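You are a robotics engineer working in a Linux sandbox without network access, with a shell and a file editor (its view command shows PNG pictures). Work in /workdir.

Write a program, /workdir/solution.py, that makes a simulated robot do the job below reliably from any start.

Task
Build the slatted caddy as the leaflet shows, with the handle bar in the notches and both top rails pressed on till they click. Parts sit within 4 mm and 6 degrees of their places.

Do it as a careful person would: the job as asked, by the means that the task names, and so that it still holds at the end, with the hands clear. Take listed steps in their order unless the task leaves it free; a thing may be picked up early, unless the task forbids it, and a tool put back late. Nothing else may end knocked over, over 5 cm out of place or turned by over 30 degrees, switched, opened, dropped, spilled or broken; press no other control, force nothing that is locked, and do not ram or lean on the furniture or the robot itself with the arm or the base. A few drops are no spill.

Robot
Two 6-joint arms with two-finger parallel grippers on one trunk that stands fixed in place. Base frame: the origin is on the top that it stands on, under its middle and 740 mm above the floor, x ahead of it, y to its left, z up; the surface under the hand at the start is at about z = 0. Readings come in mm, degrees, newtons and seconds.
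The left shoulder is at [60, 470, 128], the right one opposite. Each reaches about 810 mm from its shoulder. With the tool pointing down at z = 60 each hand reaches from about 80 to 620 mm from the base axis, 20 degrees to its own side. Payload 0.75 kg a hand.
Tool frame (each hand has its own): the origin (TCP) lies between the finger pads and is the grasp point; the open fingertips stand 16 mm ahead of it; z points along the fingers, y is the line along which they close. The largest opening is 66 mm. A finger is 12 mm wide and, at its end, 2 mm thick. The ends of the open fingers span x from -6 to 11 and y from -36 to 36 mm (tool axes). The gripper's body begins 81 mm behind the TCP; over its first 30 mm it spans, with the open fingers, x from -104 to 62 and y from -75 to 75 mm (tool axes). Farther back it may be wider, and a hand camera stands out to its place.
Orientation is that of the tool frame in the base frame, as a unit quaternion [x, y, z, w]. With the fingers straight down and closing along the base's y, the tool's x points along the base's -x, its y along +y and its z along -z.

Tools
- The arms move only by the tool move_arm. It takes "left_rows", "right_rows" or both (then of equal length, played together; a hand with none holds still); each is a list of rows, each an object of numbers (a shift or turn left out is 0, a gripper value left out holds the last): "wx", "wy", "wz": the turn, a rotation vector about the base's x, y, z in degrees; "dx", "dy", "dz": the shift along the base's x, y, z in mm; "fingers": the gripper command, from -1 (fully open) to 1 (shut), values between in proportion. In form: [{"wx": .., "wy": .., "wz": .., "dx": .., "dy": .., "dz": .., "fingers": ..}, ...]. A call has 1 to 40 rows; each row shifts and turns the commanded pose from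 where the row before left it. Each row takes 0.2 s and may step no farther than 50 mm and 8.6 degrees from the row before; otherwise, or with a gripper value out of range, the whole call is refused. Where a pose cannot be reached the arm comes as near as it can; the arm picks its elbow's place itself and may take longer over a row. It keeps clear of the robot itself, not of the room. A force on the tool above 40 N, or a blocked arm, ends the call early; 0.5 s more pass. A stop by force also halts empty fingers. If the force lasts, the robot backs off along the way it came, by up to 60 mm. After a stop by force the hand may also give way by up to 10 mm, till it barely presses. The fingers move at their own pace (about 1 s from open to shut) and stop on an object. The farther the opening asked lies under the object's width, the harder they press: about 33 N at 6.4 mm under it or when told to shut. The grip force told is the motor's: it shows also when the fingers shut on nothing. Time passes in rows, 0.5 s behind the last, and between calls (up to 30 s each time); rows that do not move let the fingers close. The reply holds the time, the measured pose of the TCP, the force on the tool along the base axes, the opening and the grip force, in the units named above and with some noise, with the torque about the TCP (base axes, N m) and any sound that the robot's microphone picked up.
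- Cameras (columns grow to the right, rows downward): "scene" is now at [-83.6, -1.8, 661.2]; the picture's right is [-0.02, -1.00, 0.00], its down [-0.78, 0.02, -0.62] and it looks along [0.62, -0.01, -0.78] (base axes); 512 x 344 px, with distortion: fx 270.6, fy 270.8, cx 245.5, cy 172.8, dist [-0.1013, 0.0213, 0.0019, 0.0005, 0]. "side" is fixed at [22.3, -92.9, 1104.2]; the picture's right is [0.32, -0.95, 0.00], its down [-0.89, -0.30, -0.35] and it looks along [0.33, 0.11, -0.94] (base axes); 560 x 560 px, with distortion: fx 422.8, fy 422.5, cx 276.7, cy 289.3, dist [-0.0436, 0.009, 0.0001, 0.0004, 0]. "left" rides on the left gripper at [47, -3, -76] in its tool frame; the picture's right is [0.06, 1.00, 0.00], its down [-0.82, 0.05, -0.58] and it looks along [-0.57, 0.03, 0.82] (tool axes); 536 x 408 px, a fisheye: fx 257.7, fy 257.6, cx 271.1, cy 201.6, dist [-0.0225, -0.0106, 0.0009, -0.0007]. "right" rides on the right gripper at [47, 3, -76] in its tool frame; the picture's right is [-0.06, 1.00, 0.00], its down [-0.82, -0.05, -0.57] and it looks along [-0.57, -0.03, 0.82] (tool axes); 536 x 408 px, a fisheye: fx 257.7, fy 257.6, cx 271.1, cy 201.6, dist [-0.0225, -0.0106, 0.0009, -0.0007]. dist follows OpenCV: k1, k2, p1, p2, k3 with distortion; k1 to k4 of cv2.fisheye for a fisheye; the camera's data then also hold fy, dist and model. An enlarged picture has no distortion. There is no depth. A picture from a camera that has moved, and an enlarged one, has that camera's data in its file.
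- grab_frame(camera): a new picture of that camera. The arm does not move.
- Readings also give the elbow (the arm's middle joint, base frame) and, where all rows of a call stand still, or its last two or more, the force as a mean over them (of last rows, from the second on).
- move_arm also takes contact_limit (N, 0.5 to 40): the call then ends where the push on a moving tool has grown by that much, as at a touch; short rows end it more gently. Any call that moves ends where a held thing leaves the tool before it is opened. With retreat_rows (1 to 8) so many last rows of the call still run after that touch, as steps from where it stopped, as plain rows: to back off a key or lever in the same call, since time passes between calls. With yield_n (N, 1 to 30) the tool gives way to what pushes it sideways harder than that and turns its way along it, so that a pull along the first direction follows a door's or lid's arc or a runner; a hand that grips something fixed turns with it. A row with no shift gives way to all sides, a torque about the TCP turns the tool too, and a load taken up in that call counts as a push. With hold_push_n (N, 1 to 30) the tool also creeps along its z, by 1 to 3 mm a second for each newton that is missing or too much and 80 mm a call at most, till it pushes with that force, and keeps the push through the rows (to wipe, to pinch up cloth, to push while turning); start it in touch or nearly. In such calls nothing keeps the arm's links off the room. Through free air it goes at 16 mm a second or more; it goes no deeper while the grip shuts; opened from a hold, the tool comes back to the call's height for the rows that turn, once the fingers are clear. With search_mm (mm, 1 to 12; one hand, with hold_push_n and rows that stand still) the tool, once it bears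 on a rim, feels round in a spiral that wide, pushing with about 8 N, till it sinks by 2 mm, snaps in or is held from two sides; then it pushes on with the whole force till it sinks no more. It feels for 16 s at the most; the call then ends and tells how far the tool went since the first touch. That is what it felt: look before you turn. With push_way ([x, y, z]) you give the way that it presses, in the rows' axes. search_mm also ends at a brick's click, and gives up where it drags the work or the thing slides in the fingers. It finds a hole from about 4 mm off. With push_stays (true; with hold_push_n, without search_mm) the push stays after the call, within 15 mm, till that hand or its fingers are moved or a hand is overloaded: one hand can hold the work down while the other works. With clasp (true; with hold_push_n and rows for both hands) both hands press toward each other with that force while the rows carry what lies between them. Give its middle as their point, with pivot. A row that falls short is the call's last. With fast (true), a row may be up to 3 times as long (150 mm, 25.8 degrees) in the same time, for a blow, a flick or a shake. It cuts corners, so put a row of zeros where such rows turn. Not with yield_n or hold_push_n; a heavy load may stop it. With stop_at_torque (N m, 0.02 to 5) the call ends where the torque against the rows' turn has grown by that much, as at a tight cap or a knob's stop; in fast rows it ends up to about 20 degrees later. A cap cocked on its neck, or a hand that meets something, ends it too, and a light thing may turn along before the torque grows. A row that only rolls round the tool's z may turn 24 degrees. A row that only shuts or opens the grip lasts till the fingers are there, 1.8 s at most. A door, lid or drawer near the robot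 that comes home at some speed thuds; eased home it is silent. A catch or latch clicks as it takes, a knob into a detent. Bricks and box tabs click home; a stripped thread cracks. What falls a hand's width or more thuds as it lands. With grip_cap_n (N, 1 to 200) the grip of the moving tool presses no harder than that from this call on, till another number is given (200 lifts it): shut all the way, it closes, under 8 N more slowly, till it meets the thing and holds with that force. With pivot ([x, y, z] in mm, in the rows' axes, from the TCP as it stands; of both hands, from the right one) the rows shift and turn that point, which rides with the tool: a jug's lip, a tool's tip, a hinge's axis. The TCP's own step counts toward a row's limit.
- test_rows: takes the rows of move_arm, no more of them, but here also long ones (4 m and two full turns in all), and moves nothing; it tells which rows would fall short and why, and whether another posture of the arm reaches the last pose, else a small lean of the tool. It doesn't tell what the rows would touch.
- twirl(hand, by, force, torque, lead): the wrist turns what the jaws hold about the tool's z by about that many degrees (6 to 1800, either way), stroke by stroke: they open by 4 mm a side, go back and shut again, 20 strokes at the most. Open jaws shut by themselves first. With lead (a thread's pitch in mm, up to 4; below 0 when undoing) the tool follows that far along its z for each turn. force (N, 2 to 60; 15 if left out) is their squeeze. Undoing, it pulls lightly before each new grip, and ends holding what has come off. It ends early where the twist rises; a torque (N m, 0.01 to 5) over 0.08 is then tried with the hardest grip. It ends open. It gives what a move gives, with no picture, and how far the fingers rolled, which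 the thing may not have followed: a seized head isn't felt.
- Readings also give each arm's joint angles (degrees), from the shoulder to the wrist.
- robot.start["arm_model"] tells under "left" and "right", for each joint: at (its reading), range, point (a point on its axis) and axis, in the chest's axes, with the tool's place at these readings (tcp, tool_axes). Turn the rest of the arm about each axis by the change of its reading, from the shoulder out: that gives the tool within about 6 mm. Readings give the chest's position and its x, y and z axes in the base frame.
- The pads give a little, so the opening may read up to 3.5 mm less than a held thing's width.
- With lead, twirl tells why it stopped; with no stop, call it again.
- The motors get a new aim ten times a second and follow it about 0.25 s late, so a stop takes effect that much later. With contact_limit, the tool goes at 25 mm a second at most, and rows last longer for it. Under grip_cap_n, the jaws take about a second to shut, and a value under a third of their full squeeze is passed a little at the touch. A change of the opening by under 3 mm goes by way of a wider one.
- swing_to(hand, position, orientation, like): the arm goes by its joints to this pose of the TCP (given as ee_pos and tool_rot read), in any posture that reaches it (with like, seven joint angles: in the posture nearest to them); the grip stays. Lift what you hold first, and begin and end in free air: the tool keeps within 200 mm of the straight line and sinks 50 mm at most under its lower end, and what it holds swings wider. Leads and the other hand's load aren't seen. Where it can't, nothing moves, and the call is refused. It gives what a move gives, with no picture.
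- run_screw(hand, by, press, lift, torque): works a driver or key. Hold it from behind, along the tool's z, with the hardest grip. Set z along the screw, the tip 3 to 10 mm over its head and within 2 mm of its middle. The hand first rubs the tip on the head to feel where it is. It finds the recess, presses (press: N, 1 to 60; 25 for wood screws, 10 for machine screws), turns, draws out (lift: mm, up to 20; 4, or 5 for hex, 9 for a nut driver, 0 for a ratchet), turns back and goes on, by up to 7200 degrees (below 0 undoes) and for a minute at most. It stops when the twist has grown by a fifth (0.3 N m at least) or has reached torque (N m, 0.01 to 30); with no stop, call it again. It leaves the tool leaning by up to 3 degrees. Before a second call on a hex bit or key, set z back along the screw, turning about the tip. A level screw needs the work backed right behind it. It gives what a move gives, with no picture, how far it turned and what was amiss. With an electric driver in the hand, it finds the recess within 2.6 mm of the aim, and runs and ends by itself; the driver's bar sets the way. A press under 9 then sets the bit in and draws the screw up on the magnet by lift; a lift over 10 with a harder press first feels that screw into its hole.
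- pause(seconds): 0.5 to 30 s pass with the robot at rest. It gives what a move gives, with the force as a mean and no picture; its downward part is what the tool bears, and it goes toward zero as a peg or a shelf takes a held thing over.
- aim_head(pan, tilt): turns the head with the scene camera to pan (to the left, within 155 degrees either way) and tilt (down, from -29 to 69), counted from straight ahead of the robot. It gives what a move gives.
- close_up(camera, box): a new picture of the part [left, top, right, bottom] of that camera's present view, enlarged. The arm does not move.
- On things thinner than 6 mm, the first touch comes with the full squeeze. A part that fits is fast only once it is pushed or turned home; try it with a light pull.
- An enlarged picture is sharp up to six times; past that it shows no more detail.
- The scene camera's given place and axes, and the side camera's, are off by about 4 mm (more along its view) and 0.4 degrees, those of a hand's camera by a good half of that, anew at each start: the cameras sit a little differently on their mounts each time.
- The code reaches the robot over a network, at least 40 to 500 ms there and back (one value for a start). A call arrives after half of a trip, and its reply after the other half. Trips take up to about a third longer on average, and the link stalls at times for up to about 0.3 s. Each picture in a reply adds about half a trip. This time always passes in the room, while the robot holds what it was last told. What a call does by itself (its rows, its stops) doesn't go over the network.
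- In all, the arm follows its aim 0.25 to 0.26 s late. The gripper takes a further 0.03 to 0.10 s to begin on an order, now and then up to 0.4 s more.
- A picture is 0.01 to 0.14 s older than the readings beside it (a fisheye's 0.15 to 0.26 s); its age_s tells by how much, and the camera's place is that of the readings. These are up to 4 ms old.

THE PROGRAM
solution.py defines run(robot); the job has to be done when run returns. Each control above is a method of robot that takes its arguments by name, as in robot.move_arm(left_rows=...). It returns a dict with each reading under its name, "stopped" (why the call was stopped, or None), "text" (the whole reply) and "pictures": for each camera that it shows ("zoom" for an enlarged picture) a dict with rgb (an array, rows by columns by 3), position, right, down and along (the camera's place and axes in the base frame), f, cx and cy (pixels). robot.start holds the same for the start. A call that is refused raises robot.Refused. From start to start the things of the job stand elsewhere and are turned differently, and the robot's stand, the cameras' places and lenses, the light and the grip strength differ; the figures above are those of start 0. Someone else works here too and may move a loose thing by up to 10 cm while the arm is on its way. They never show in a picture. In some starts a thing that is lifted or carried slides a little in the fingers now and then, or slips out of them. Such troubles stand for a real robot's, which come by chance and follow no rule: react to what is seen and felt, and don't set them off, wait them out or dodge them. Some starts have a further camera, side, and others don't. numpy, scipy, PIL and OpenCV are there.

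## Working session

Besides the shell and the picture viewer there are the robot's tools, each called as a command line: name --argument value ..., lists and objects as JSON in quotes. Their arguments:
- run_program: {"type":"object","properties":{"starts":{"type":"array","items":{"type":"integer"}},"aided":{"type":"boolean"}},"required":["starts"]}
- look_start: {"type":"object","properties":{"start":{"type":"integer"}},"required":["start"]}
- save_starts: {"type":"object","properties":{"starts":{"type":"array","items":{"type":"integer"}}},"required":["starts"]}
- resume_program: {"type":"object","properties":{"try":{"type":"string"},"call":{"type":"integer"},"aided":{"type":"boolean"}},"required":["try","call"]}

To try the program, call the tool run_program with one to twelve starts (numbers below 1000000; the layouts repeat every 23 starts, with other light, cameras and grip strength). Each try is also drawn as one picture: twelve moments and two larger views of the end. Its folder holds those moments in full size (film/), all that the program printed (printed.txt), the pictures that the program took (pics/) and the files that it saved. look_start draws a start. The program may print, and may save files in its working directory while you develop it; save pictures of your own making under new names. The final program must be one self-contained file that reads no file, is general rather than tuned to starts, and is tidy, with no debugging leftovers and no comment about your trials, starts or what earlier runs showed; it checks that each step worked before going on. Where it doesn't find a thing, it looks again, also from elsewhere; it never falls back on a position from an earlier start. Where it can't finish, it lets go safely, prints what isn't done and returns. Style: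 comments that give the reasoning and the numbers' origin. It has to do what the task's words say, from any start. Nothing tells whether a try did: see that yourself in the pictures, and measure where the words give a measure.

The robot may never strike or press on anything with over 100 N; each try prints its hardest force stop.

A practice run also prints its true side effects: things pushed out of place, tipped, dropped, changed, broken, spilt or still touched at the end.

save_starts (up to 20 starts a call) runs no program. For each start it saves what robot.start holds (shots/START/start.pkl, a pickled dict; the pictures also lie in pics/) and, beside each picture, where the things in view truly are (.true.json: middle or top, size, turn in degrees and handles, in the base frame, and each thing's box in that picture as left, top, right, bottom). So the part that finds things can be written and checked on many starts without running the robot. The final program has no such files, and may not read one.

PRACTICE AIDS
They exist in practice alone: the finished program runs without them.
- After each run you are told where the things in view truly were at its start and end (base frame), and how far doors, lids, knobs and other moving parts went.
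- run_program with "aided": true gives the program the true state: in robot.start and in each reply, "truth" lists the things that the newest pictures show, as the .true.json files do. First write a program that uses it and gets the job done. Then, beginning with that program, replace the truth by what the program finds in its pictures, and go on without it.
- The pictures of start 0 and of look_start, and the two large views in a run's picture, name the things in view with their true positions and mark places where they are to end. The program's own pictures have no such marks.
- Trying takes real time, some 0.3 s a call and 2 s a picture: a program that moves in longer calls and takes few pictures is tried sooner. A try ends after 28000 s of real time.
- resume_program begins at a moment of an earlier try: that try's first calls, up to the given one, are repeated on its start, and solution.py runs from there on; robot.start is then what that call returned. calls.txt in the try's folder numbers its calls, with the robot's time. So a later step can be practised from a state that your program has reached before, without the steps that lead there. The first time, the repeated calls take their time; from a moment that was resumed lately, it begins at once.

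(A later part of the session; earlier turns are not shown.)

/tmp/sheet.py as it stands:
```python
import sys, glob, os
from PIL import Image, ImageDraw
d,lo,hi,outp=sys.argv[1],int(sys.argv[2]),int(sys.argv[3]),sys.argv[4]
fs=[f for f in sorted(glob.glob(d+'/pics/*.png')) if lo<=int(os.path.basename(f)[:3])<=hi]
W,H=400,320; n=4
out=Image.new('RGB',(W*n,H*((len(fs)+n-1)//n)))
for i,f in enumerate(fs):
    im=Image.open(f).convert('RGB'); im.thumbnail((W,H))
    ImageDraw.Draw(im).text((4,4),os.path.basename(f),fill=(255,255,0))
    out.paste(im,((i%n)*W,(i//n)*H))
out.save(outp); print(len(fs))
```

View /tmp/s300.png

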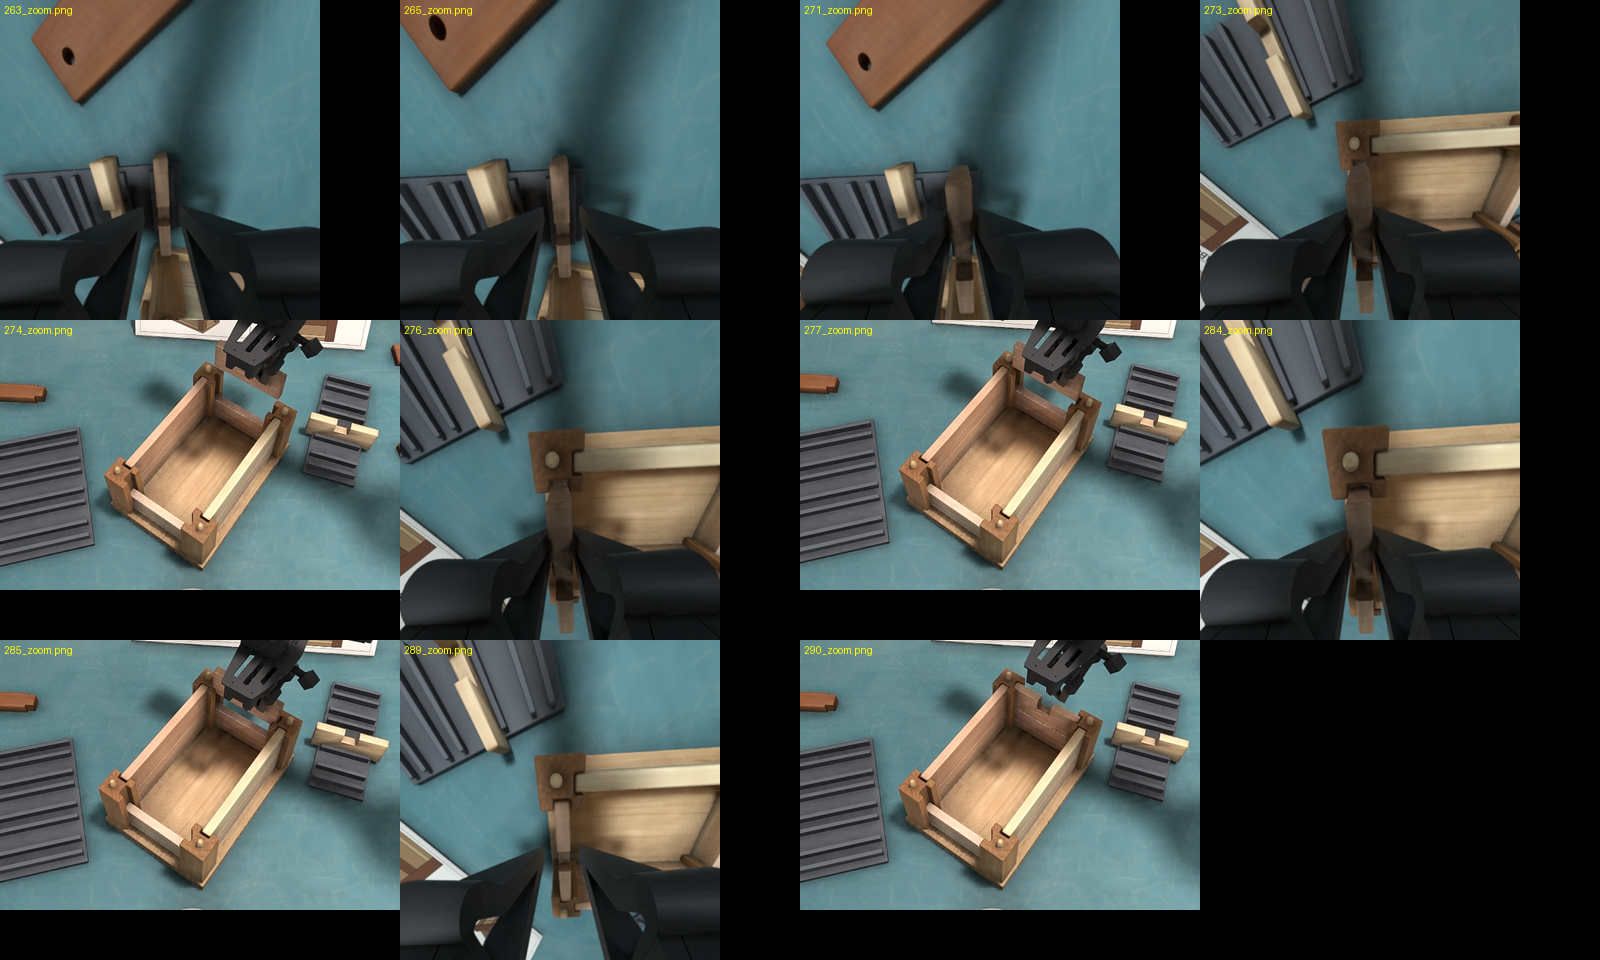

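View /tmp/s308.png

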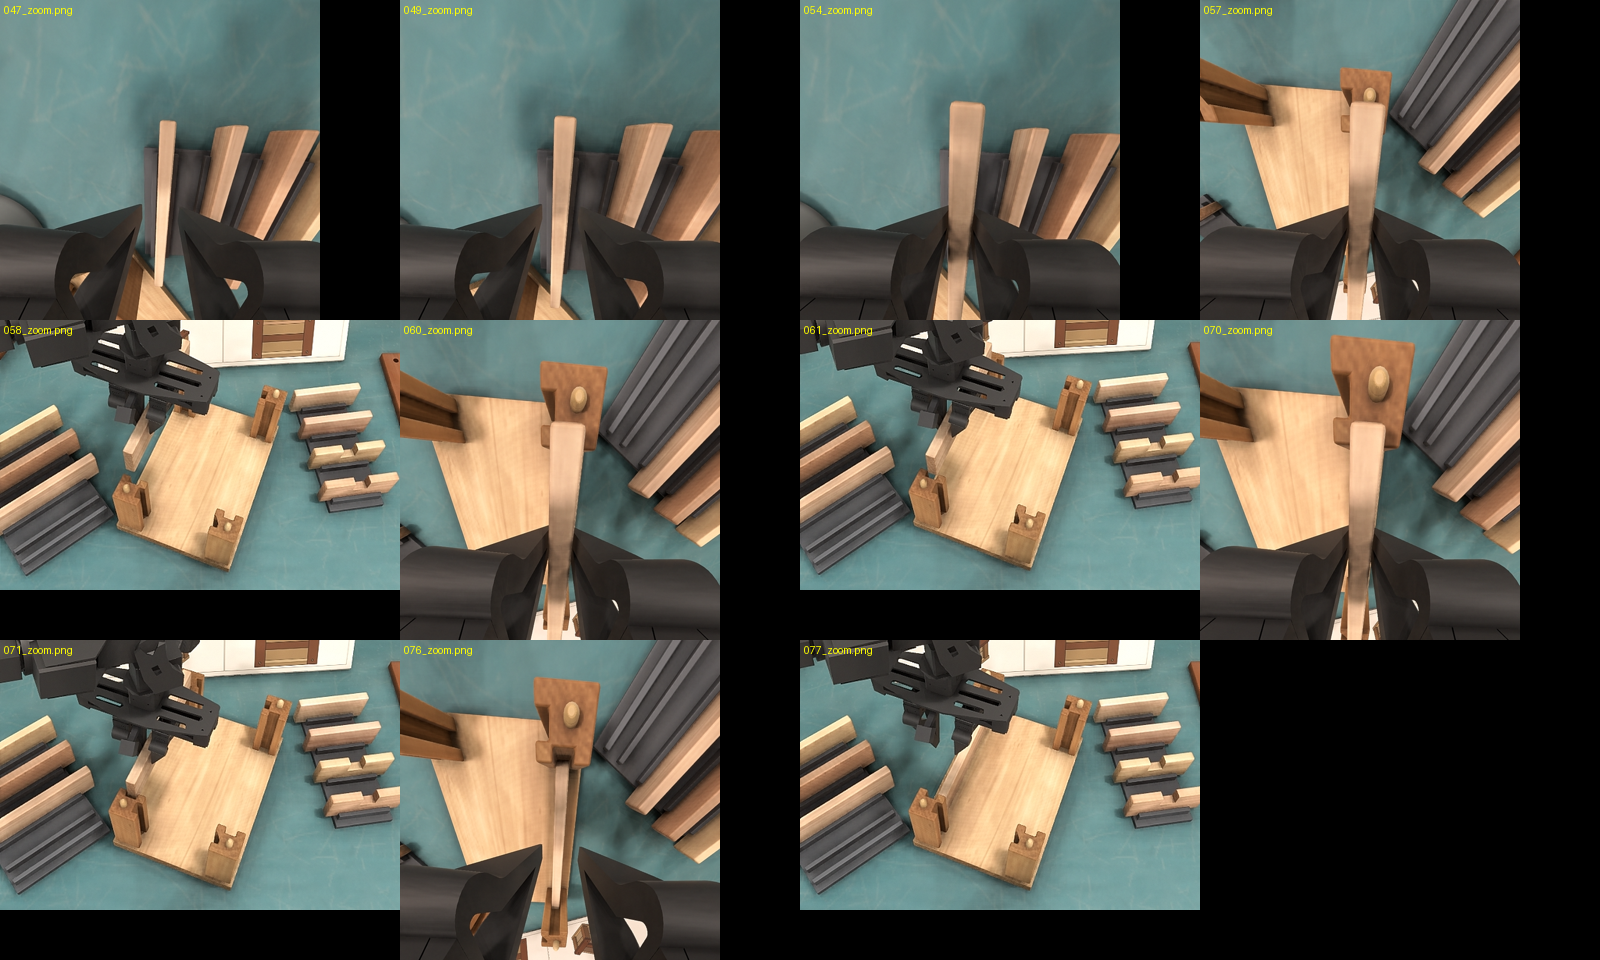

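View /tmp/s311.png

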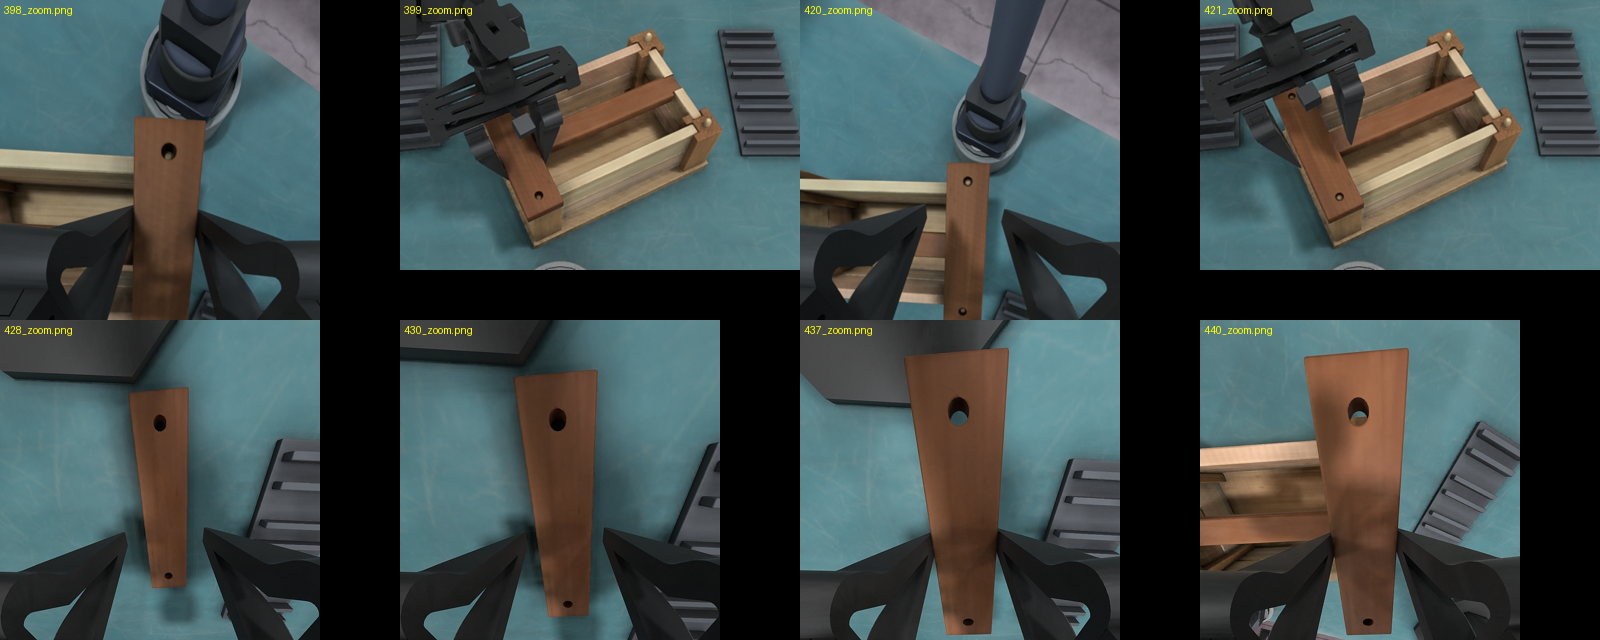

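```bash
cd /workdir && python /tmp/sheet.py runs/039_start300 316 341 /tmp/s300.png;  python /tmp/sheet.py runs/039_start308 76 92 /tmp/s308.png;  python /tmp/sheet.py runs/039_start311 441 600 /tmp/s311.png; sed -n '385,502p' runs/039_start311/calls.txt | awk '{printf "%s:%s:%s ", $1,$2,substr($4,1,5)}'; sed -n 2051,2088p solution.py; sed -n 1416,1449p solution.py
```

```text
10
8
18
385:713.2:move_ 386:714.6:move_ 387:715.6:move_ 388:718.6:move_ 389:718.6:close 390:727.5:move_ 391:729.5:move_ 392:729.6:close 393:729.7:close 394:733.0:move_ 395:733.1:close 396:733.2:close 397:735.7:move_ 398:737.1:move_ 399:738.5:move_ 400:739.8:move_ 401:746.0:move_ 402:746.1:close 403:746.2:close 404:749.2:move_ 405:750.6:move_ 406:752.0:move_ 407:753.6:move_ 408:755.1:move_ 409:756.7:move_ 410:758.1:move_ 411:759.9:move_ 412:761.5:move_ 413:763.1:move_ 414:764.7:move_ 415:766.0:move_ 416:767.4:move_ 417:768.8:move_ 418:770.2:move_ 419:772.4:move_ 420:773.4:move_ 421:776.1:move_ 422:776.2:close 423:776.3:close 424:778.4:move_ 425:781.0:move_ 426:782.2:move_ 427:782.9:swing 428:791.6:move_ 429:795.0:move_ 430:795.8:swing 431:795.8:close 432:798.0:move_ 433:803.8:move_ 434:803.9:close 435:806.3:move_ 436:806.4:close 437:808.1:move_ 438:809.5:move_ 439:811.5:move_ 440:812.9:move_ 441:814.3:move_ 442:815.3:move_ 443:816.9:move_ 444:818.3:move_ 445:819.7:move_ 446:821.0:move_ 447:822.6:move_ 448:824.0:move_ 449:825.4:move_ 450:827.2:move_ 451:828.8:move_ 452:830.3:move_ 453:831.7:move_ 454:833.1:move_ 455:834.5:move_ 456:835.9:move_ 457:837.9:move_ 458:839.4:move_ 459:842.1:move_ 460:842.2:close 461:842.4:close 462:844.5:move_ 463:847.0:move_ 464:848.2:move_ 465:849.0:swing 466:854.7:move_ 467:855.5:swing 468:855.5:close 469:857.6:move_ 470:863.4:move_ 471:863.5:close 472:865.7:move_ 473:865.8:close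 474:868.2:move_ 475:869.6:move_ 476:870.6:move_ 477:872.2:move_ 478:873.6:move_ 479:875.0:move_ 480:876.4:move_ 481:878.0:move_ 482:879.3:move_ 483:880.7:move_ 484:882.5:move_ 485:884.1:move_ 486:885.7:move_ 487:887.0:move_ 488:888.4:move_ 489:889.8:move_ 490:891.2:move_ 491:893.4:move_ 492:894.4:move_ 493:897.1:move_ 494:897.2:close 495:897.4:close 496:899.7:move_ 497:902.2:move_ 498:903.4:move_ 499:904.2:swing 500:910.1:move_ 501:910.9:swing 502:910.9:close     def advance(self):
        """Takes the next step: picks a part up, passes it on or puts it in."""
        kind = self.open_seats()[0].kind
        parts = self.spare(kind)
        if not self.base.known or not parts:
            raise Trouble(f"can't see the {kind if self.base.known else 'base'}")
        # Once the work has begun, the base is only slid if a seat is all but out of reach.
        begun = self.built() or any(arm.load for arm in self.arms)
        step = self.better_place(20 if begun else 5) if self.slides < 3 else None
        way = step is not None and self.sliding(step)
        if way:
            return self.slide_base(*way)
        for arm in self.arms:
            if arm.load is parts[0]:
                grip = inv(arm.load.local())
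                for _, seat, place in self.ways_in(arm, kind, grip):
                    if self.can_put(arm, arm.load, grip, place):
                        return self.insert(arm, seat, place)
                return self.pass_on(arm)
            if arm.load:
                return self.set_down(arm)
        # A part that lies about is cleared away first, even if it takes both hands. One on
        # the base must not be walled in; elsewhere, taking the others may make room round it.
        strays = [part for part in parts if part.parent not in self.holders]
        inside = [part for part in strays if distance(
            (inv(self.base.at()) @ part.at())[:3, 3], self.base.shape.hull[None]) < 0]
        picks = (self.direct_pick, self.pick), (self.relay_pick, self.pick)
        nudges = [(self.nudging, self.nudge)]
        stored = parts[len(strays):]
        for some, means in (strays, picks), (inside, nudges), (stored, picks), (strays, nudges):
            for (plan, act), part in product(means, some):
                way = plan(part)
                if way:
                    return act(part, *way)
        for part in strays:
            self.lose(part)  # it may have been misjudged
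        raise Trouble(f"no hand can take the {kind} to its place")

    def survey(self):
        """With the hands out of the way: checks that all is where it was, and finds the rest."""
        doubted = []
        for thing in self.world.on(None):
            group = self.world.group(thing)
            if group:
                picture = self.scene_picture(group)
                self.world.loosen(thing.errors, SHOVED)
                if self.world.fit(picture, group, SURE) < SURE:
                    doubted.append((thing, thing.at()))
                    self.lose(thing)
                    if thing is self.base:
                        self.slides = 0
                # Slats and bar were checked from close by as they went in, and nothing lifts them.
                for part in self.world.on(thing):
                    if part.kind == "top rail" or part not in self.built():
                        self.inspect(part, [picture], 0.35)
        for view in HEAD_VIEWS:
            things = [one for one in self.lost() if "slat" not in one.kind]
            if things:
                picture = self.overview(view)
                for thing in things:
                    self.find(thing, picture)
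        if self.head_view != HEAD_VIEWS[0]:
            self.overview()
        for thing, frame in doubted:
            # What is nowhere else may be half hidden under a fallen part.
            if not thing.known and "slat" not in thing.kind:
                picture = self.scene_picture(round_about=frame[:3, 3])
                self.confirm(thing, [frame], [picture], GUESSED, 0.5)
        for least, part in product((CLEAR, FAINT), self.parts):
            if self.base.known and not part.known:
                self.find_fallen(part, least)
```

View /tmp/s300.png

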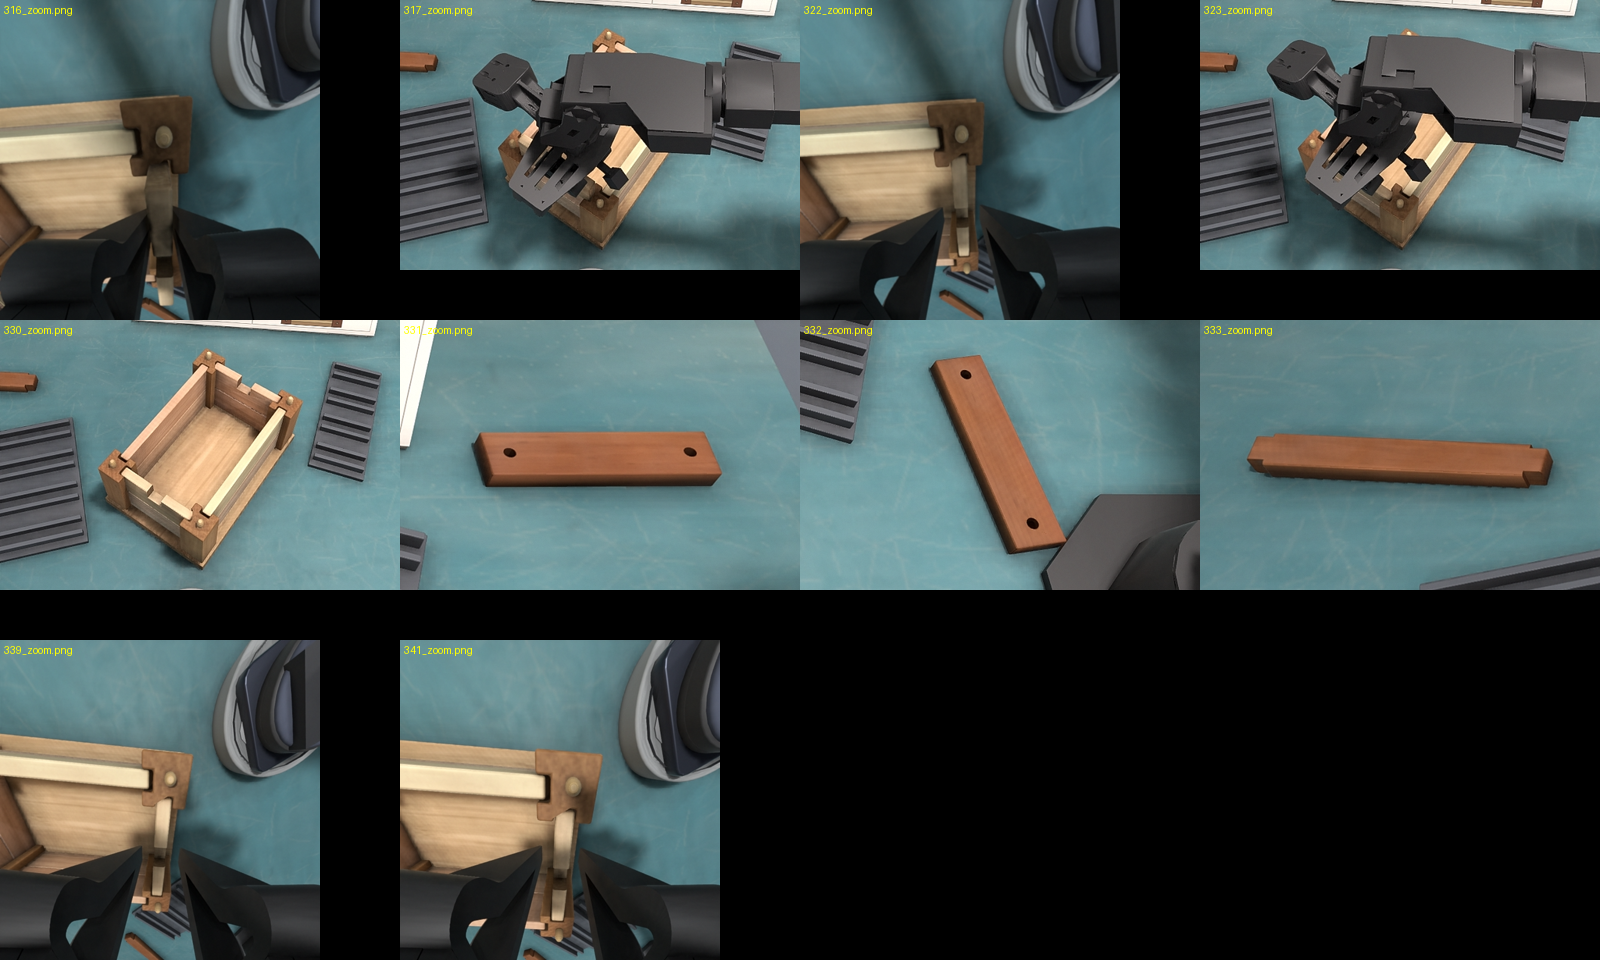

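View /tmp/s308.png

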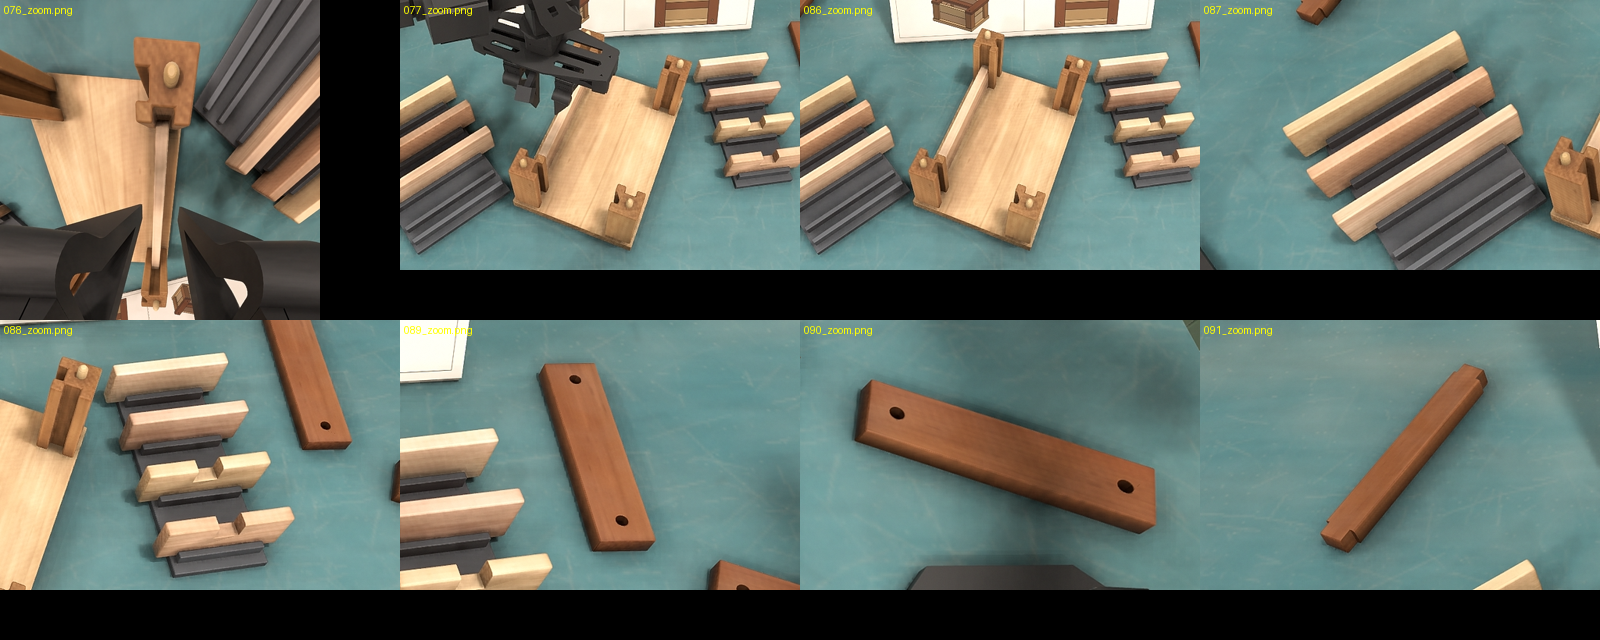

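View /tmp/s311.png

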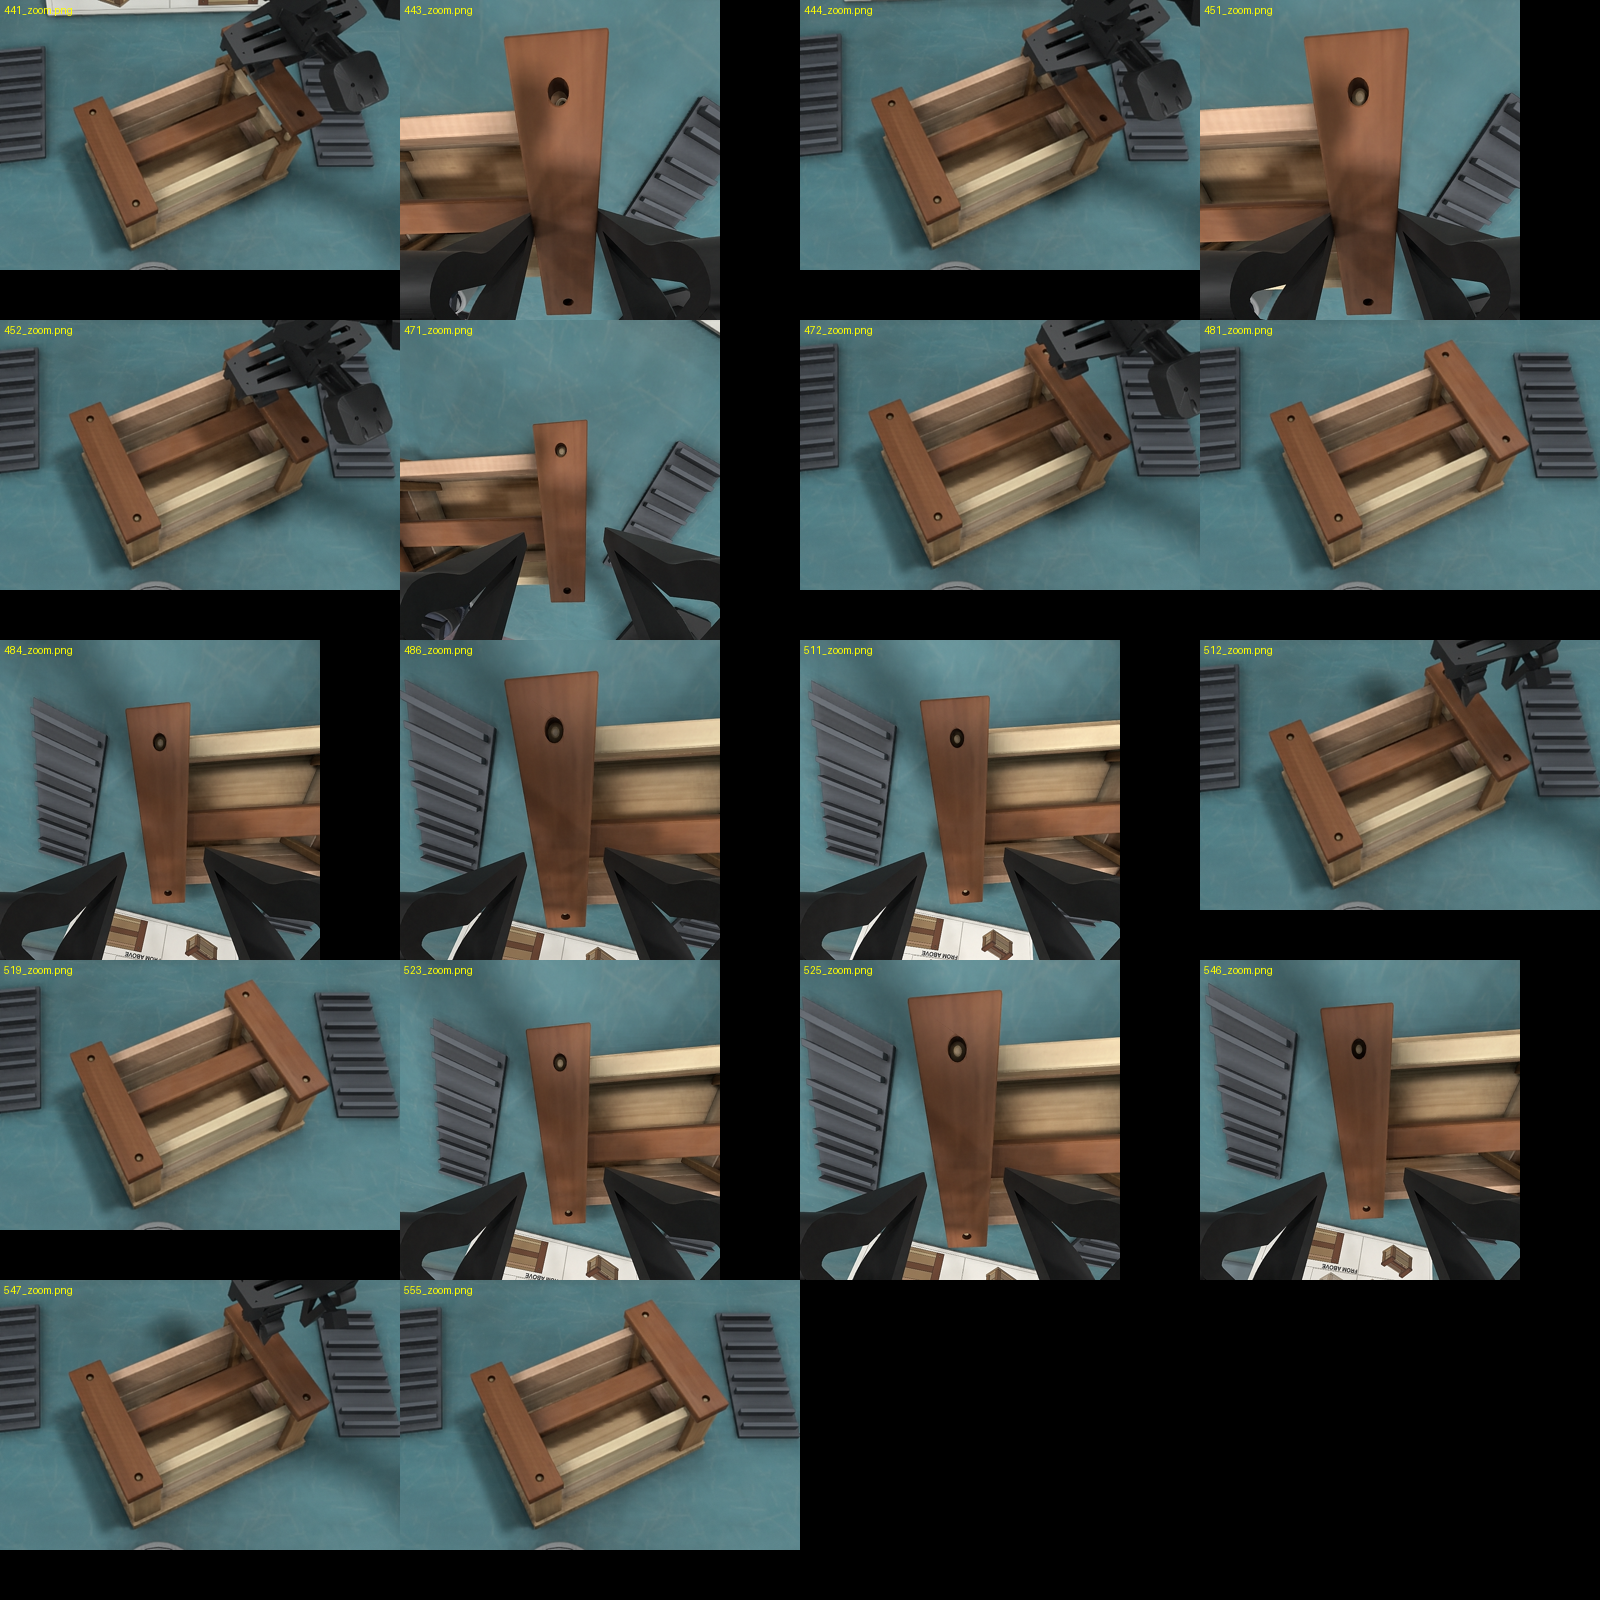

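```bash
cd /workdir && grep -n "click\|CLICK" solution.py; sed -n 884,900p solution.py; sed -n 957,981p solution.py; sed -n 1098,1112p solution.py; sed -n 1824,1863p solution.py; sed -n 2110,2149p solution.py; ls runs | tail -30 | tr '\n' ' '
```

```text
515:        self.clicks = 0  # rails heard to snap on, less those heard to pop off
889:        self.world.clicks += heard.count("snap") - heard.count("pop")
1163:CLICK_FORCES = (15, 22, 30)  # the robot stops by itself at 40 N
1535:                # A rail that has not clicked rests 2 mm high.
1547:        return part.kind != "top rail" or self.world.clicks >= len(rails)
2016:            for force in CLICK_FORCES:
    def read(self, reply):
        """Takes in a reply's readings. The unmodelled error changes over some 15 cm."""
        self.opening = reply[self.side + "_opening"]
        self.force = np.array(reply.get(self.side + "_mean force", reply[self.side + "_force"]))
        heard = " ".join(re.findall("heard:.*", reply["text"]))
        self.world.clicks += heard.count("snap") - heard.count("pop")
        turn = Rotation.from_quat(reply[self.side + "_tool_rot"]).as_rotvec(degrees=True)
        reading = pose(reply[self.side + "_ee_pos"], turn)
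        if self.q is not None:
            step = change(self.tool(self.q), reading)
            keep = np.exp(-norm(step[:3]) / 150 - norm(step[3:]) / 60)
            self.world.forget(self.rest, UNMODELLED, keep)
        self.q = self.solve(reading)

    def misread(self, q, state):
        return state[..., self.offsets] + state[..., self.give] * (levers(q) - levers(PARK))

    def follow(self, path, pressing=False, **options):
        """Moves the goal through the path of readings. Returns why it was stopped, or None.
        When pressing, the arm may touch something, so nothing is learnt from where it ends."""
        aims, last = [], self.goal
        for q in path:
            moving = np.abs(q - last) > 0.05
            self.lead = np.where(moving, friction(q) * np.sign(q - last), self.lead)
            last = np.where(moving, q, last)
            aims.append(q + self.lead + self.trim - sag(q))
        if not pressing:
            # The motors' aims are only renewed once the command is 1 mm or 0.6 degrees away.
            # A last flick of the roll joint renews them without moving the TCP.
            aims.insert(-1, aims[-1] + (0, 0, 0, 0, 0, 1.4))
        poses = self.tool(aims)
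        rows = self.rows(poses) + 2 * [{"dz": 0.0}]  # two still rows let the wrist settle
        passed, self.command, self.goal = np.r_[self.command[None], poses], poses[-1], path[-1]
        for first in range(0, len(rows), 40):
            stopped = self.send(rows[first:first + 40], **options)
            if stopped:
                self.resume(passed, stopped)
                return stopped
        if not pressing:
            self.trim, self.goal = self.trim + self.goal - self.q, self.q
        return None

                 + np.outer(size * sin(1080 * shares) / 2, np.cross(Z, across)))
        self.follow(self.lifted(heights) + self.by_wrist(point, moves, pose()), pressing=True)

    def push(self, force, depth):
        """Presses down till it takes this force, or by depth at most. The arm gives by 0.4 to
        1.4 mm a newton, so that no step overshoots by much."""
        while self.force[2] < force and depth > 0:
            step = min(np.clip(0.5 * (force - self.force[2]), 3, 6), depth)
            depth -= step
            if self.shift(-step, 2.5):
                break

    def fingers(self, opening):
        self.send([{"fingers": float(np.clip(1 - opening / 33, -1, 1))}])

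    def close_on(self, arm, thing, grip, width):
        """Comes up to a thing along the fingers, looking twice, and shuts them on it."""
        # The last look is from where the fingertips are just short of the thing.
        lengths = np.arange(60, 0, -2)
        fingers = moved(backed(grip, lengths), fill(finger_shape(0).boxes, 6))
        short = lengths[np.argmax(distance(fingers, thing.shape.boxes).min(1) < 8)] + 2
        arm.fingers(open_for(width))
        arm.travel(arm.joints(backed(thing.at() @ grip, short + 35)))
        self.see(arm, thing)
        arm.go(backed(thing.at() @ grip, short))
        self.see(arm, thing)
        tool = thing.at() @ grip
        arm.settle(backed(tool, short), 1.0, frame=tool)
        if arm.follow(arm.line(backed(tool, 1), 5), contact_limit=10):
            if norm(change(arm.at(), tool)[:3]) > 4:
                raise Trouble(f"the fingers met something on their way to the {thing.kind}")
        else:
            arm.settle(tool, 1.2, frame=tool)
        arm.fingers(0)
        if not width - 4.5 < arm.opening < width + 2:  # the pads give by up to 3.5 mm
            raise Trouble(f"the fingers missed the {thing.kind}")

    def take(self, arm, part, grip):
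        self.close_on(arm, part, grip, width_in(part.shape, grip))
        # The pads centre the part and square it up; its place along them stays.
        off = change(inv(grip), inv(arm.at()) @ part.at())
        part.put(arm, changed(inv(grip), off * (1, 0, 1, 0, 1, 0)), IN_HAND)

    def pick(self, part, arm, grip):
        self.take_turn(arm)
        self.take(arm, part, grip)
        seat, place = self.entered(part)
        if seat and self.lower(arm, place):
            return self.release(arm, seat, place)
        heights = np.arange(65, 170, 13)
        room = arm.clearance(arm.joints(raised(arm.at(), heights)), arm.opening)
        self.withdraw(arm, heights[np.argmax(np.minimum(room, 15))])
        self.check_grip(arm)
        self.feel(part, [self.hand_picture(arm)])

    def add_part(self):
        """A part should take no more than three slides of the base, a pick and three passes."""
        count = len(self.open_seats())
        for _ in range(9):
            self.advance()
            if len(self.open_seats()) < count:
                return
        raise Trouble(f"the {self.open_seats()[0].kind} gets no nearer to its place")

    def build(self):
        """After a setback it looks round and goes on; after several it lays down what it holds,
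        to start afresh with that part. The last look round checks the finished caddy."""
        setbacks, fewest, afresh = 0, len(self.seats), False
        while setbacks < 9:
            try:
                self.back_off()
                if afresh:
                    self.empty_hands()
                self.survey()
                if not self.open_seats():
                    return print("The caddy is built.")
                while self.open_seats():
                    self.add_part()
                    if len(self.open_seats()) < fewest:
                        setbacks, fewest = 0, len(self.open_seats())
            except (Trouble, self.robot.Refused) as trouble:
                print(f"Setback: {trouble}.")
                setbacks += 1
                afresh = setbacks % 3 == 0 or isinstance(trouble, Fumble)
        self.give_up()

    def give_up(self):
        for step in self.back_off, self.empty_hands:
            try:
                step()
            except (Trouble, self.robot.Refused) as trouble:
                print(f"While clearing the hands: {trouble}.")
        missing = ", ".join(seat.kind for seat in self.open_seats())
        print(f"Not done. Not in place: {missing}." if missing else "Not done: the last check.")

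035_start284 035_start285 035_start286 035_start287 036_start286 037_start286 038_start288 038_start289 038_start290 038_start291 038_start292 038_start293 038_start294 038_start295 038_start296 038_start297 038_start298 038_start309 039_start299 039_start300 039_start301 039_start302 039_start303 039_start304 039_start305 039_start306 039_start307 039_start308 039_start310 039_start311 
```

```bash
cd /workdir && cat > solution.py <<'EOF'
def run(robot):
    s = robot.start
    print(s["text"][:700])
    r = robot.grab_frame(camera="scene")
    for t in r.get("truth", []):
        if "rail" in str(t.get("name", t)):
            print({k: v for k, v in t.items() if k != "box"})
EOF
```

```text
(no output)
```

resume_program --try "039_start311" --call 430 --aided true

```text
start 311: the program ran to its end; ended at 796 s after 1 calls; force stops 0; side effects: none; picture: runs/040_start311/film.png
truly, at the start (base frame, mm): caddy base middle [295.0, -19.0, 59.0], turned 78.0 degrees; long side slat middle [219.0, 226.0, 31.0], turned -83.0 degrees; plain end slat middle [368.0, -276.0, 31.0], turned -90.0 degrees; long side slat middle [270.0, 232.0, 31.0], turned -83.0 degrees; plain end slat middle [316.0, -276.0, 31.0], turned -90.0 degrees; long side slat middle [322.0, 238.0, 31.0], turned -83.0 degrees; notched end slat middle [264.0, -276.0, 31.0], turned -90.0 degrees; long side slat middle [374.0, 244.0, 31.0], turned -83.0 degrees; notched end slat middle [212.0, -275.0, 31.0], turned -90.0 degrees; handle bar middle [529.0, 323.0, 9.0], turned -165.0 degrees; top rail middle [251.0, -402.0, 8.0], turned -84.0 degrees; top rail middle [232.0, -540.0, 8.0], turned -121.0 degrees; slat holder middle [296.0, 235.0, 10.0], turned -83.0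 degrees; leaflet middle [573.0, -28.0, 133.0], turned -88.0 degrees; slat holder middle [290.0, -276.0, 10.0], turned -90.0 degrees
truly, at the end (base frame, mm): caddy base middle [199.0, -45.0, 59.0], turned 116.0 degrees; long side slat middle [255.0, -18.0, 39.0], turned 115.0 degrees; plain end slat middle [156.0, 45.0, 39.0], turned 26.0 degrees; long side slat middle [143.0, -73.0, 39.0], turned -65.0 degrees; plain end slat middle [242.0, -136.0, 39.0], turned -154.0 degrees; long side slat middle [255.0, -19.0, 84.0], turned -65.0 degrees; notched end slat middle [241.0, -136.0, 84.0], turned -155.0 degrees; long side slat middle [143.0, -73.0, 84.0], turned -65.0 degrees; notched end slat middle [155.0, 46.0, 84.0], turned 25.0 degrees; handle bar middle [198.0, -44.0, 97.0], turned 115.0 degrees; top rail middle [243.0, -138.0, 116.0], turned 116.0 degrees; top rail middle [154.0, 47.0, 114.0], turned 115.0 degrees; slat holder middle [290.0, -276.0, 10.0], turned -90.0 degrees; slat holder middle [296.0, 235.0, 10.0], turned -83.0 degrees
time: 795.8
left_ee_pos: [262.1, 564.6, 277.8]
left_tool_rot: [-0.216, 0.976, 0.0, 0.003]
left_force: [0.1, -0.6, 0.4]
left_ft_torque: [0.0, 0.0, 0.03]
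left_opening: 52.2
left_gripper_force: 0.1
left_joint angles: [-25.1, -25.1, 0.0, 105.0, 0.0, 99.8, -0.2]
left_elbow: [-5.4, 440.9, 426.0]
right_ee_pos: [262.1, -564.1, 278.6]
right_tool_rot: [0.219, 0.976, -0.002, 0.001]
right_force: [1.4, -0.6, 0.8]
right_ft_torque: [0.02, 0.02, -0.02]
right_opening: 64.3
right_gripper_force: 0.0
right_joint angles: [-24.9, -25.0, 0.0, 104.8, -0.2, 100.1, 0.4]
right_elbow: [-4.2, -438.5, 422.9]
chest position: [-0.1, 0.1, 128.2]
chest axes: [[1.0, 0.0, 0.0], [0.0, 1.0, 0.0], [0.0, 0.0, 1.0]]
head pan, tilt:
{'name': 'top rail', 'centre': [243.0, -138.0, 116.0], 'size': [40.0, 164.0, 15.0], 'yaw': 116.0, 'tilt': 0, 'foot_top_z': [108.0, 123.0]}
{'name': 'top rail', 'centre': [154.0, 47.0, 114.0], 'size': [40.0, 164.0, 15.0], 'yaw': 115.0, 'tilt': 180, 'foot_top_z': [107.0, 122.0]}
```

```bash
cd /workdir && cp /tmp/final_039.py solution.py && tail -3 solution.py
```

```text
    for arm in builder.arms:
        arm.swing(PARK)
    builder.build()
```

```bash
cd /workdir && cat > solution.py <<'EOF'
def run(robot):
    s = robot.start
    print([l for l in s["text"].splitlines() if l.startswith(("time", "right_ee", "right_force", "right_mean")) or "heard" in l or "stopped" in l])
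    r = robot.grab_frame(camera="scene")
    for t in r.get("truth", []):
        if "rail" in str(t.get("name", t)):
            print({k: v for k, v in t.items() if k != "box"})
EOF
```

```text
(no output)
```

resume_program --try "039_start311" --call 467 --aided true

```text
start 311: the program ran to its end; ended at 856 s after 1 calls; force stops 0; side effects: none; picture: runs/041_start311/film.png
truly, at the start (base frame, mm): caddy base middle [295.0, -19.0, 59.0], turned 78.0 degrees; long side slat middle [219.0, 226.0, 31.0], turned -83.0 degrees; plain end slat middle [368.0, -276.0, 31.0], turned -90.0 degrees; long side slat middle [270.0, 232.0, 31.0], turned -83.0 degrees; plain end slat middle [316.0, -276.0, 31.0], turned -90.0 degrees; long side slat middle [322.0, 238.0, 31.0], turned -83.0 degrees; notched end slat middle [264.0, -276.0, 31.0], turned -90.0 degrees; long side slat middle [374.0, 244.0, 31.0], turned -83.0 degrees; notched end slat middle [212.0, -275.0, 31.0], turned -90.0 degrees; handle bar middle [529.0, 323.0, 9.0], turned -165.0 degrees; top rail middle [251.0, -402.0, 8.0], turned -84.0 degrees; top rail middle [232.0, -540.0, 8.0], turned -121.0 degrees; slat holder middle [296.0, 235.0, 10.0], turned -83.0 degrees; leaflet middle [573.0, -28.0, 133.0], turned -88.0 degrees; slat holder middle [290.0, -276.0, 10.0], turned -90.0 degrees
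truly, at the end (base frame, mm): caddy base middle [199.0, -45.0, 59.0], turned 116.0 degrees; long side slat middle [255.0, -18.0, 39.0], turned 115.0 degrees; long side slat middle [144.0, -73.0, 39.0], turned -64.0 degrees; plain end slat middle [242.0, -135.0, 39.0], turned -154.0 degrees; long side slat middle [255.0, -18.0, 84.0], turned -64.0 degrees; notched end slat middle [242.0, -135.0, 84.0], turned -154.0 degrees; long side slat middle [144.0, -73.0, 84.0], turned -64.0 degrees; handle bar middle [198.0, -44.0, 97.0], turned 116.0 degrees; top rail middle [244.0, -137.0, 114.0], turned 116.0 degrees; top rail middle [154.0, 48.0, 114.0], turned 116.0 degrees; slat holder middle [290.0, -276.0, 10.0], turned -90.0 degrees; slat holder middle [296.0, 235.0, 10.0], turned -83.0 degrees
['time: 855.5', 'right_ee_pos: [262.8, -564.3, 278.9]', 'right_force: [1.6, -0.6, 1.3]']
{'name': 'top rail', 'centre': [244.0, -137.0, 114.0], 'size': [40.0, 164.0, 15.0], 'yaw': 116.0, 'tilt': 0, 'foot_top_z': [107.0, 122.0]}
{'name': 'top rail', 'centre': [154.0, 48.0, 114.0], 'size': [40.0, 164.0, 15.0], 'yaw': 116.0, 'tilt': 180, 'foot_top_z': [107.0, 122.0]}
```

resume_program --try "039_start311" --call 490 --aided true

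```text
start 311: the program ran to its end; ended at 891 s after 1 calls; force stops 0; side effects: caddy handle is still touched; caddy rail is still touched; picture: runs/042_start311/film.png
truly, at the start (base frame, mm): caddy base middle [295.0, -19.0, 59.0], turned 78.0 degrees; long side slat middle [219.0, 226.0, 31.0], turned -83.0 degrees; plain end slat middle [368.0, -276.0, 31.0], turned -90.0 degrees; long side slat middle [270.0, 232.0, 31.0], turned -83.0 degrees; plain end slat middle [316.0, -276.0, 31.0], turned -90.0 degrees; long side slat middle [322.0, 238.0, 31.0], turned -83.0 degrees; notched end slat middle [264.0, -276.0, 31.0], turned -90.0 degrees; long side slat middle [374.0, 244.0, 31.0], turned -83.0 degrees; notched end slat middle [212.0, -275.0, 31.0], turned -90.0 degrees; handle bar middle [529.0, 323.0, 9.0], turned -165.0 degrees; top rail middle [251.0, -402.0, 8.0], turned -84.0 degrees; top rail middle [232.0, -540.0, 8.0], turned -121.0 degrees; slat holder middle [296.0, 235.0, 10.0], turned -83.0 degrees; leaflet middle [573.0, -28.0, 133.0], turned -88.0 degrees; slat holder middle [290.0, -276.0, 10.0], turned -90.0 degrees
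truly, at the end (base frame, mm): caddy base middle [200.0, -44.0, 59.0], turned 116.0 degrees; long side slat middle [255.0, -16.0, 38.0], turned 116.0 degrees; plain end slat middle [156.0, 46.0, 38.0], turned 26.0 degrees; long side slat middle [144.0, -72.0, 39.0], turned -64.0 degrees; plain end slat middle [243.0, -134.0, 38.0], turned -154.0 degrees; long side slat middle [256.0, -17.0, 83.0], turned -64.0 degrees; notched end slat middle [243.0, -134.0, 83.0], turned -154.0 degrees; long side slat middle [144.0, -72.0, 84.0], turned -64.0 degrees; notched end slat middle [156.0, 47.0, 83.0], turned 26.0 degrees; handle bar middle [199.0, -43.0, 97.0], turned 116.0 degrees; top rail middle [245.0, -136.0, 114.0], turned 116.0 degrees; top rail middle [154.0, 48.0, 114.0], turned 116.0 degrees; slat holder middle [290.0, -276.0, 10.0], turned -90.0 degrees; leaflet middle [573.0, -28.0, 133.0], turned -88.0 degrees; slat holder middle [296.0, 235.0, 10.0], turned -83.0 degrees
['time: 891.2', 'right_ee_pos: [245.5, -134.7, 120.6]', 'right_force: [-5.3, -10.9, 32.3]', 'right_mean force: [-4.87, -11.01, 31.88]']
{'name': 'top rail', 'centre': [245.0, -136.0, 114.0], 'size': [40.0, 164.0, 15.0], 'yaw': 116.0, 'tilt': 0, 'foot_top_z': [107.0, 122.0]}
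{'name': 'top rail', 'centre': [154.0, 48.0, 114.0], 'size': [40.0, 164.0, 15.0], 'yaw': 116.0, 'tilt': 180, 'foot_top_z': [107.0, 122.0]}
```

```bash
cd /workdir && cp /tmp/final_039.py solution.py && tail -3 solution.py; ls runs/036_start286 runs/033* 2>/dev/null | head -30
```

```text
    for arm in builder.arms:
        arm.swing(PARK)
    builder.build()
runs/033_start10:
calls.txt
ck101.pkl
ck11.pkl
ck114.pkl
ck117.pkl
ck133.pkl
ck144.pkl
ck161.pkl
ck173.pkl
ck192.pkl
ck210.pkl
ck216.pkl
ck29.pkl
ck292.pkl
ck31.pkl
ck362.pkl
ck432.pkl
ck47.pkl
ck502.pkl
ck572.pkl
ck61.pkl
ck642.pkl
ck712.pkl
ck85.pkl
dbg.txt
ff129.pkl
ff228.pkl
ff260.pkl
ff298.pkl
```

```bash
cd /workdir && grep -rhoiE "heard[^|]{0,90}" runs/0[23]*/mv.txt runs/0[23]*/dbg.txt 2>/dev/null | sed -E 's/[0-9]+(\.[0-9]+)?/N/g' | sort | uniq -c | sort -rn | head -20; grep -n "heard" dev/p3_arm.py dev/p4_job.py; grep -n "def send" -A12 solution.py; grep -n "\.read(" solution.py
```

```text
    104 heard: snap']
      1 heard: pop']
dev/p3_arm.py:73:        heard = " ".join(re.findall("heard:.*", reply["text"]))
dev/p3_arm.py:74:        self.world.clicks += heard.count("snap") - heard.count("pop")
dev/p4_job.py:427:        """A rail must have been heard to snap on; the other parts just stand in their places."""
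952:    def send(self, rows, **options):
953-        reply = self.robot.move_arm(**{self.side + "_rows": rows}, **options)
954-        self.read(reply)
955-        return reply["stopped"]
956-
957-    def follow(self, path, pressing=False, **options):
958-        """Moves the goal through the path of readings. Returns why it was stopped, or None.
959-        When pressing, the arm may touch something, so nothing is learnt from where it ends."""
960-        aims, last = [], self.goal
961-        for q in path:
962-            moving = np.abs(q - last) > 0.05
963-            self.lead = np.where(moving, friction(q) * np.sign(q - last), self.lead)
964-            last = np.where(moving, q, last)
875:        self.read(robot.start)
954:        self.read(reply)
995:        self.read(self.robot.swing_to(
```

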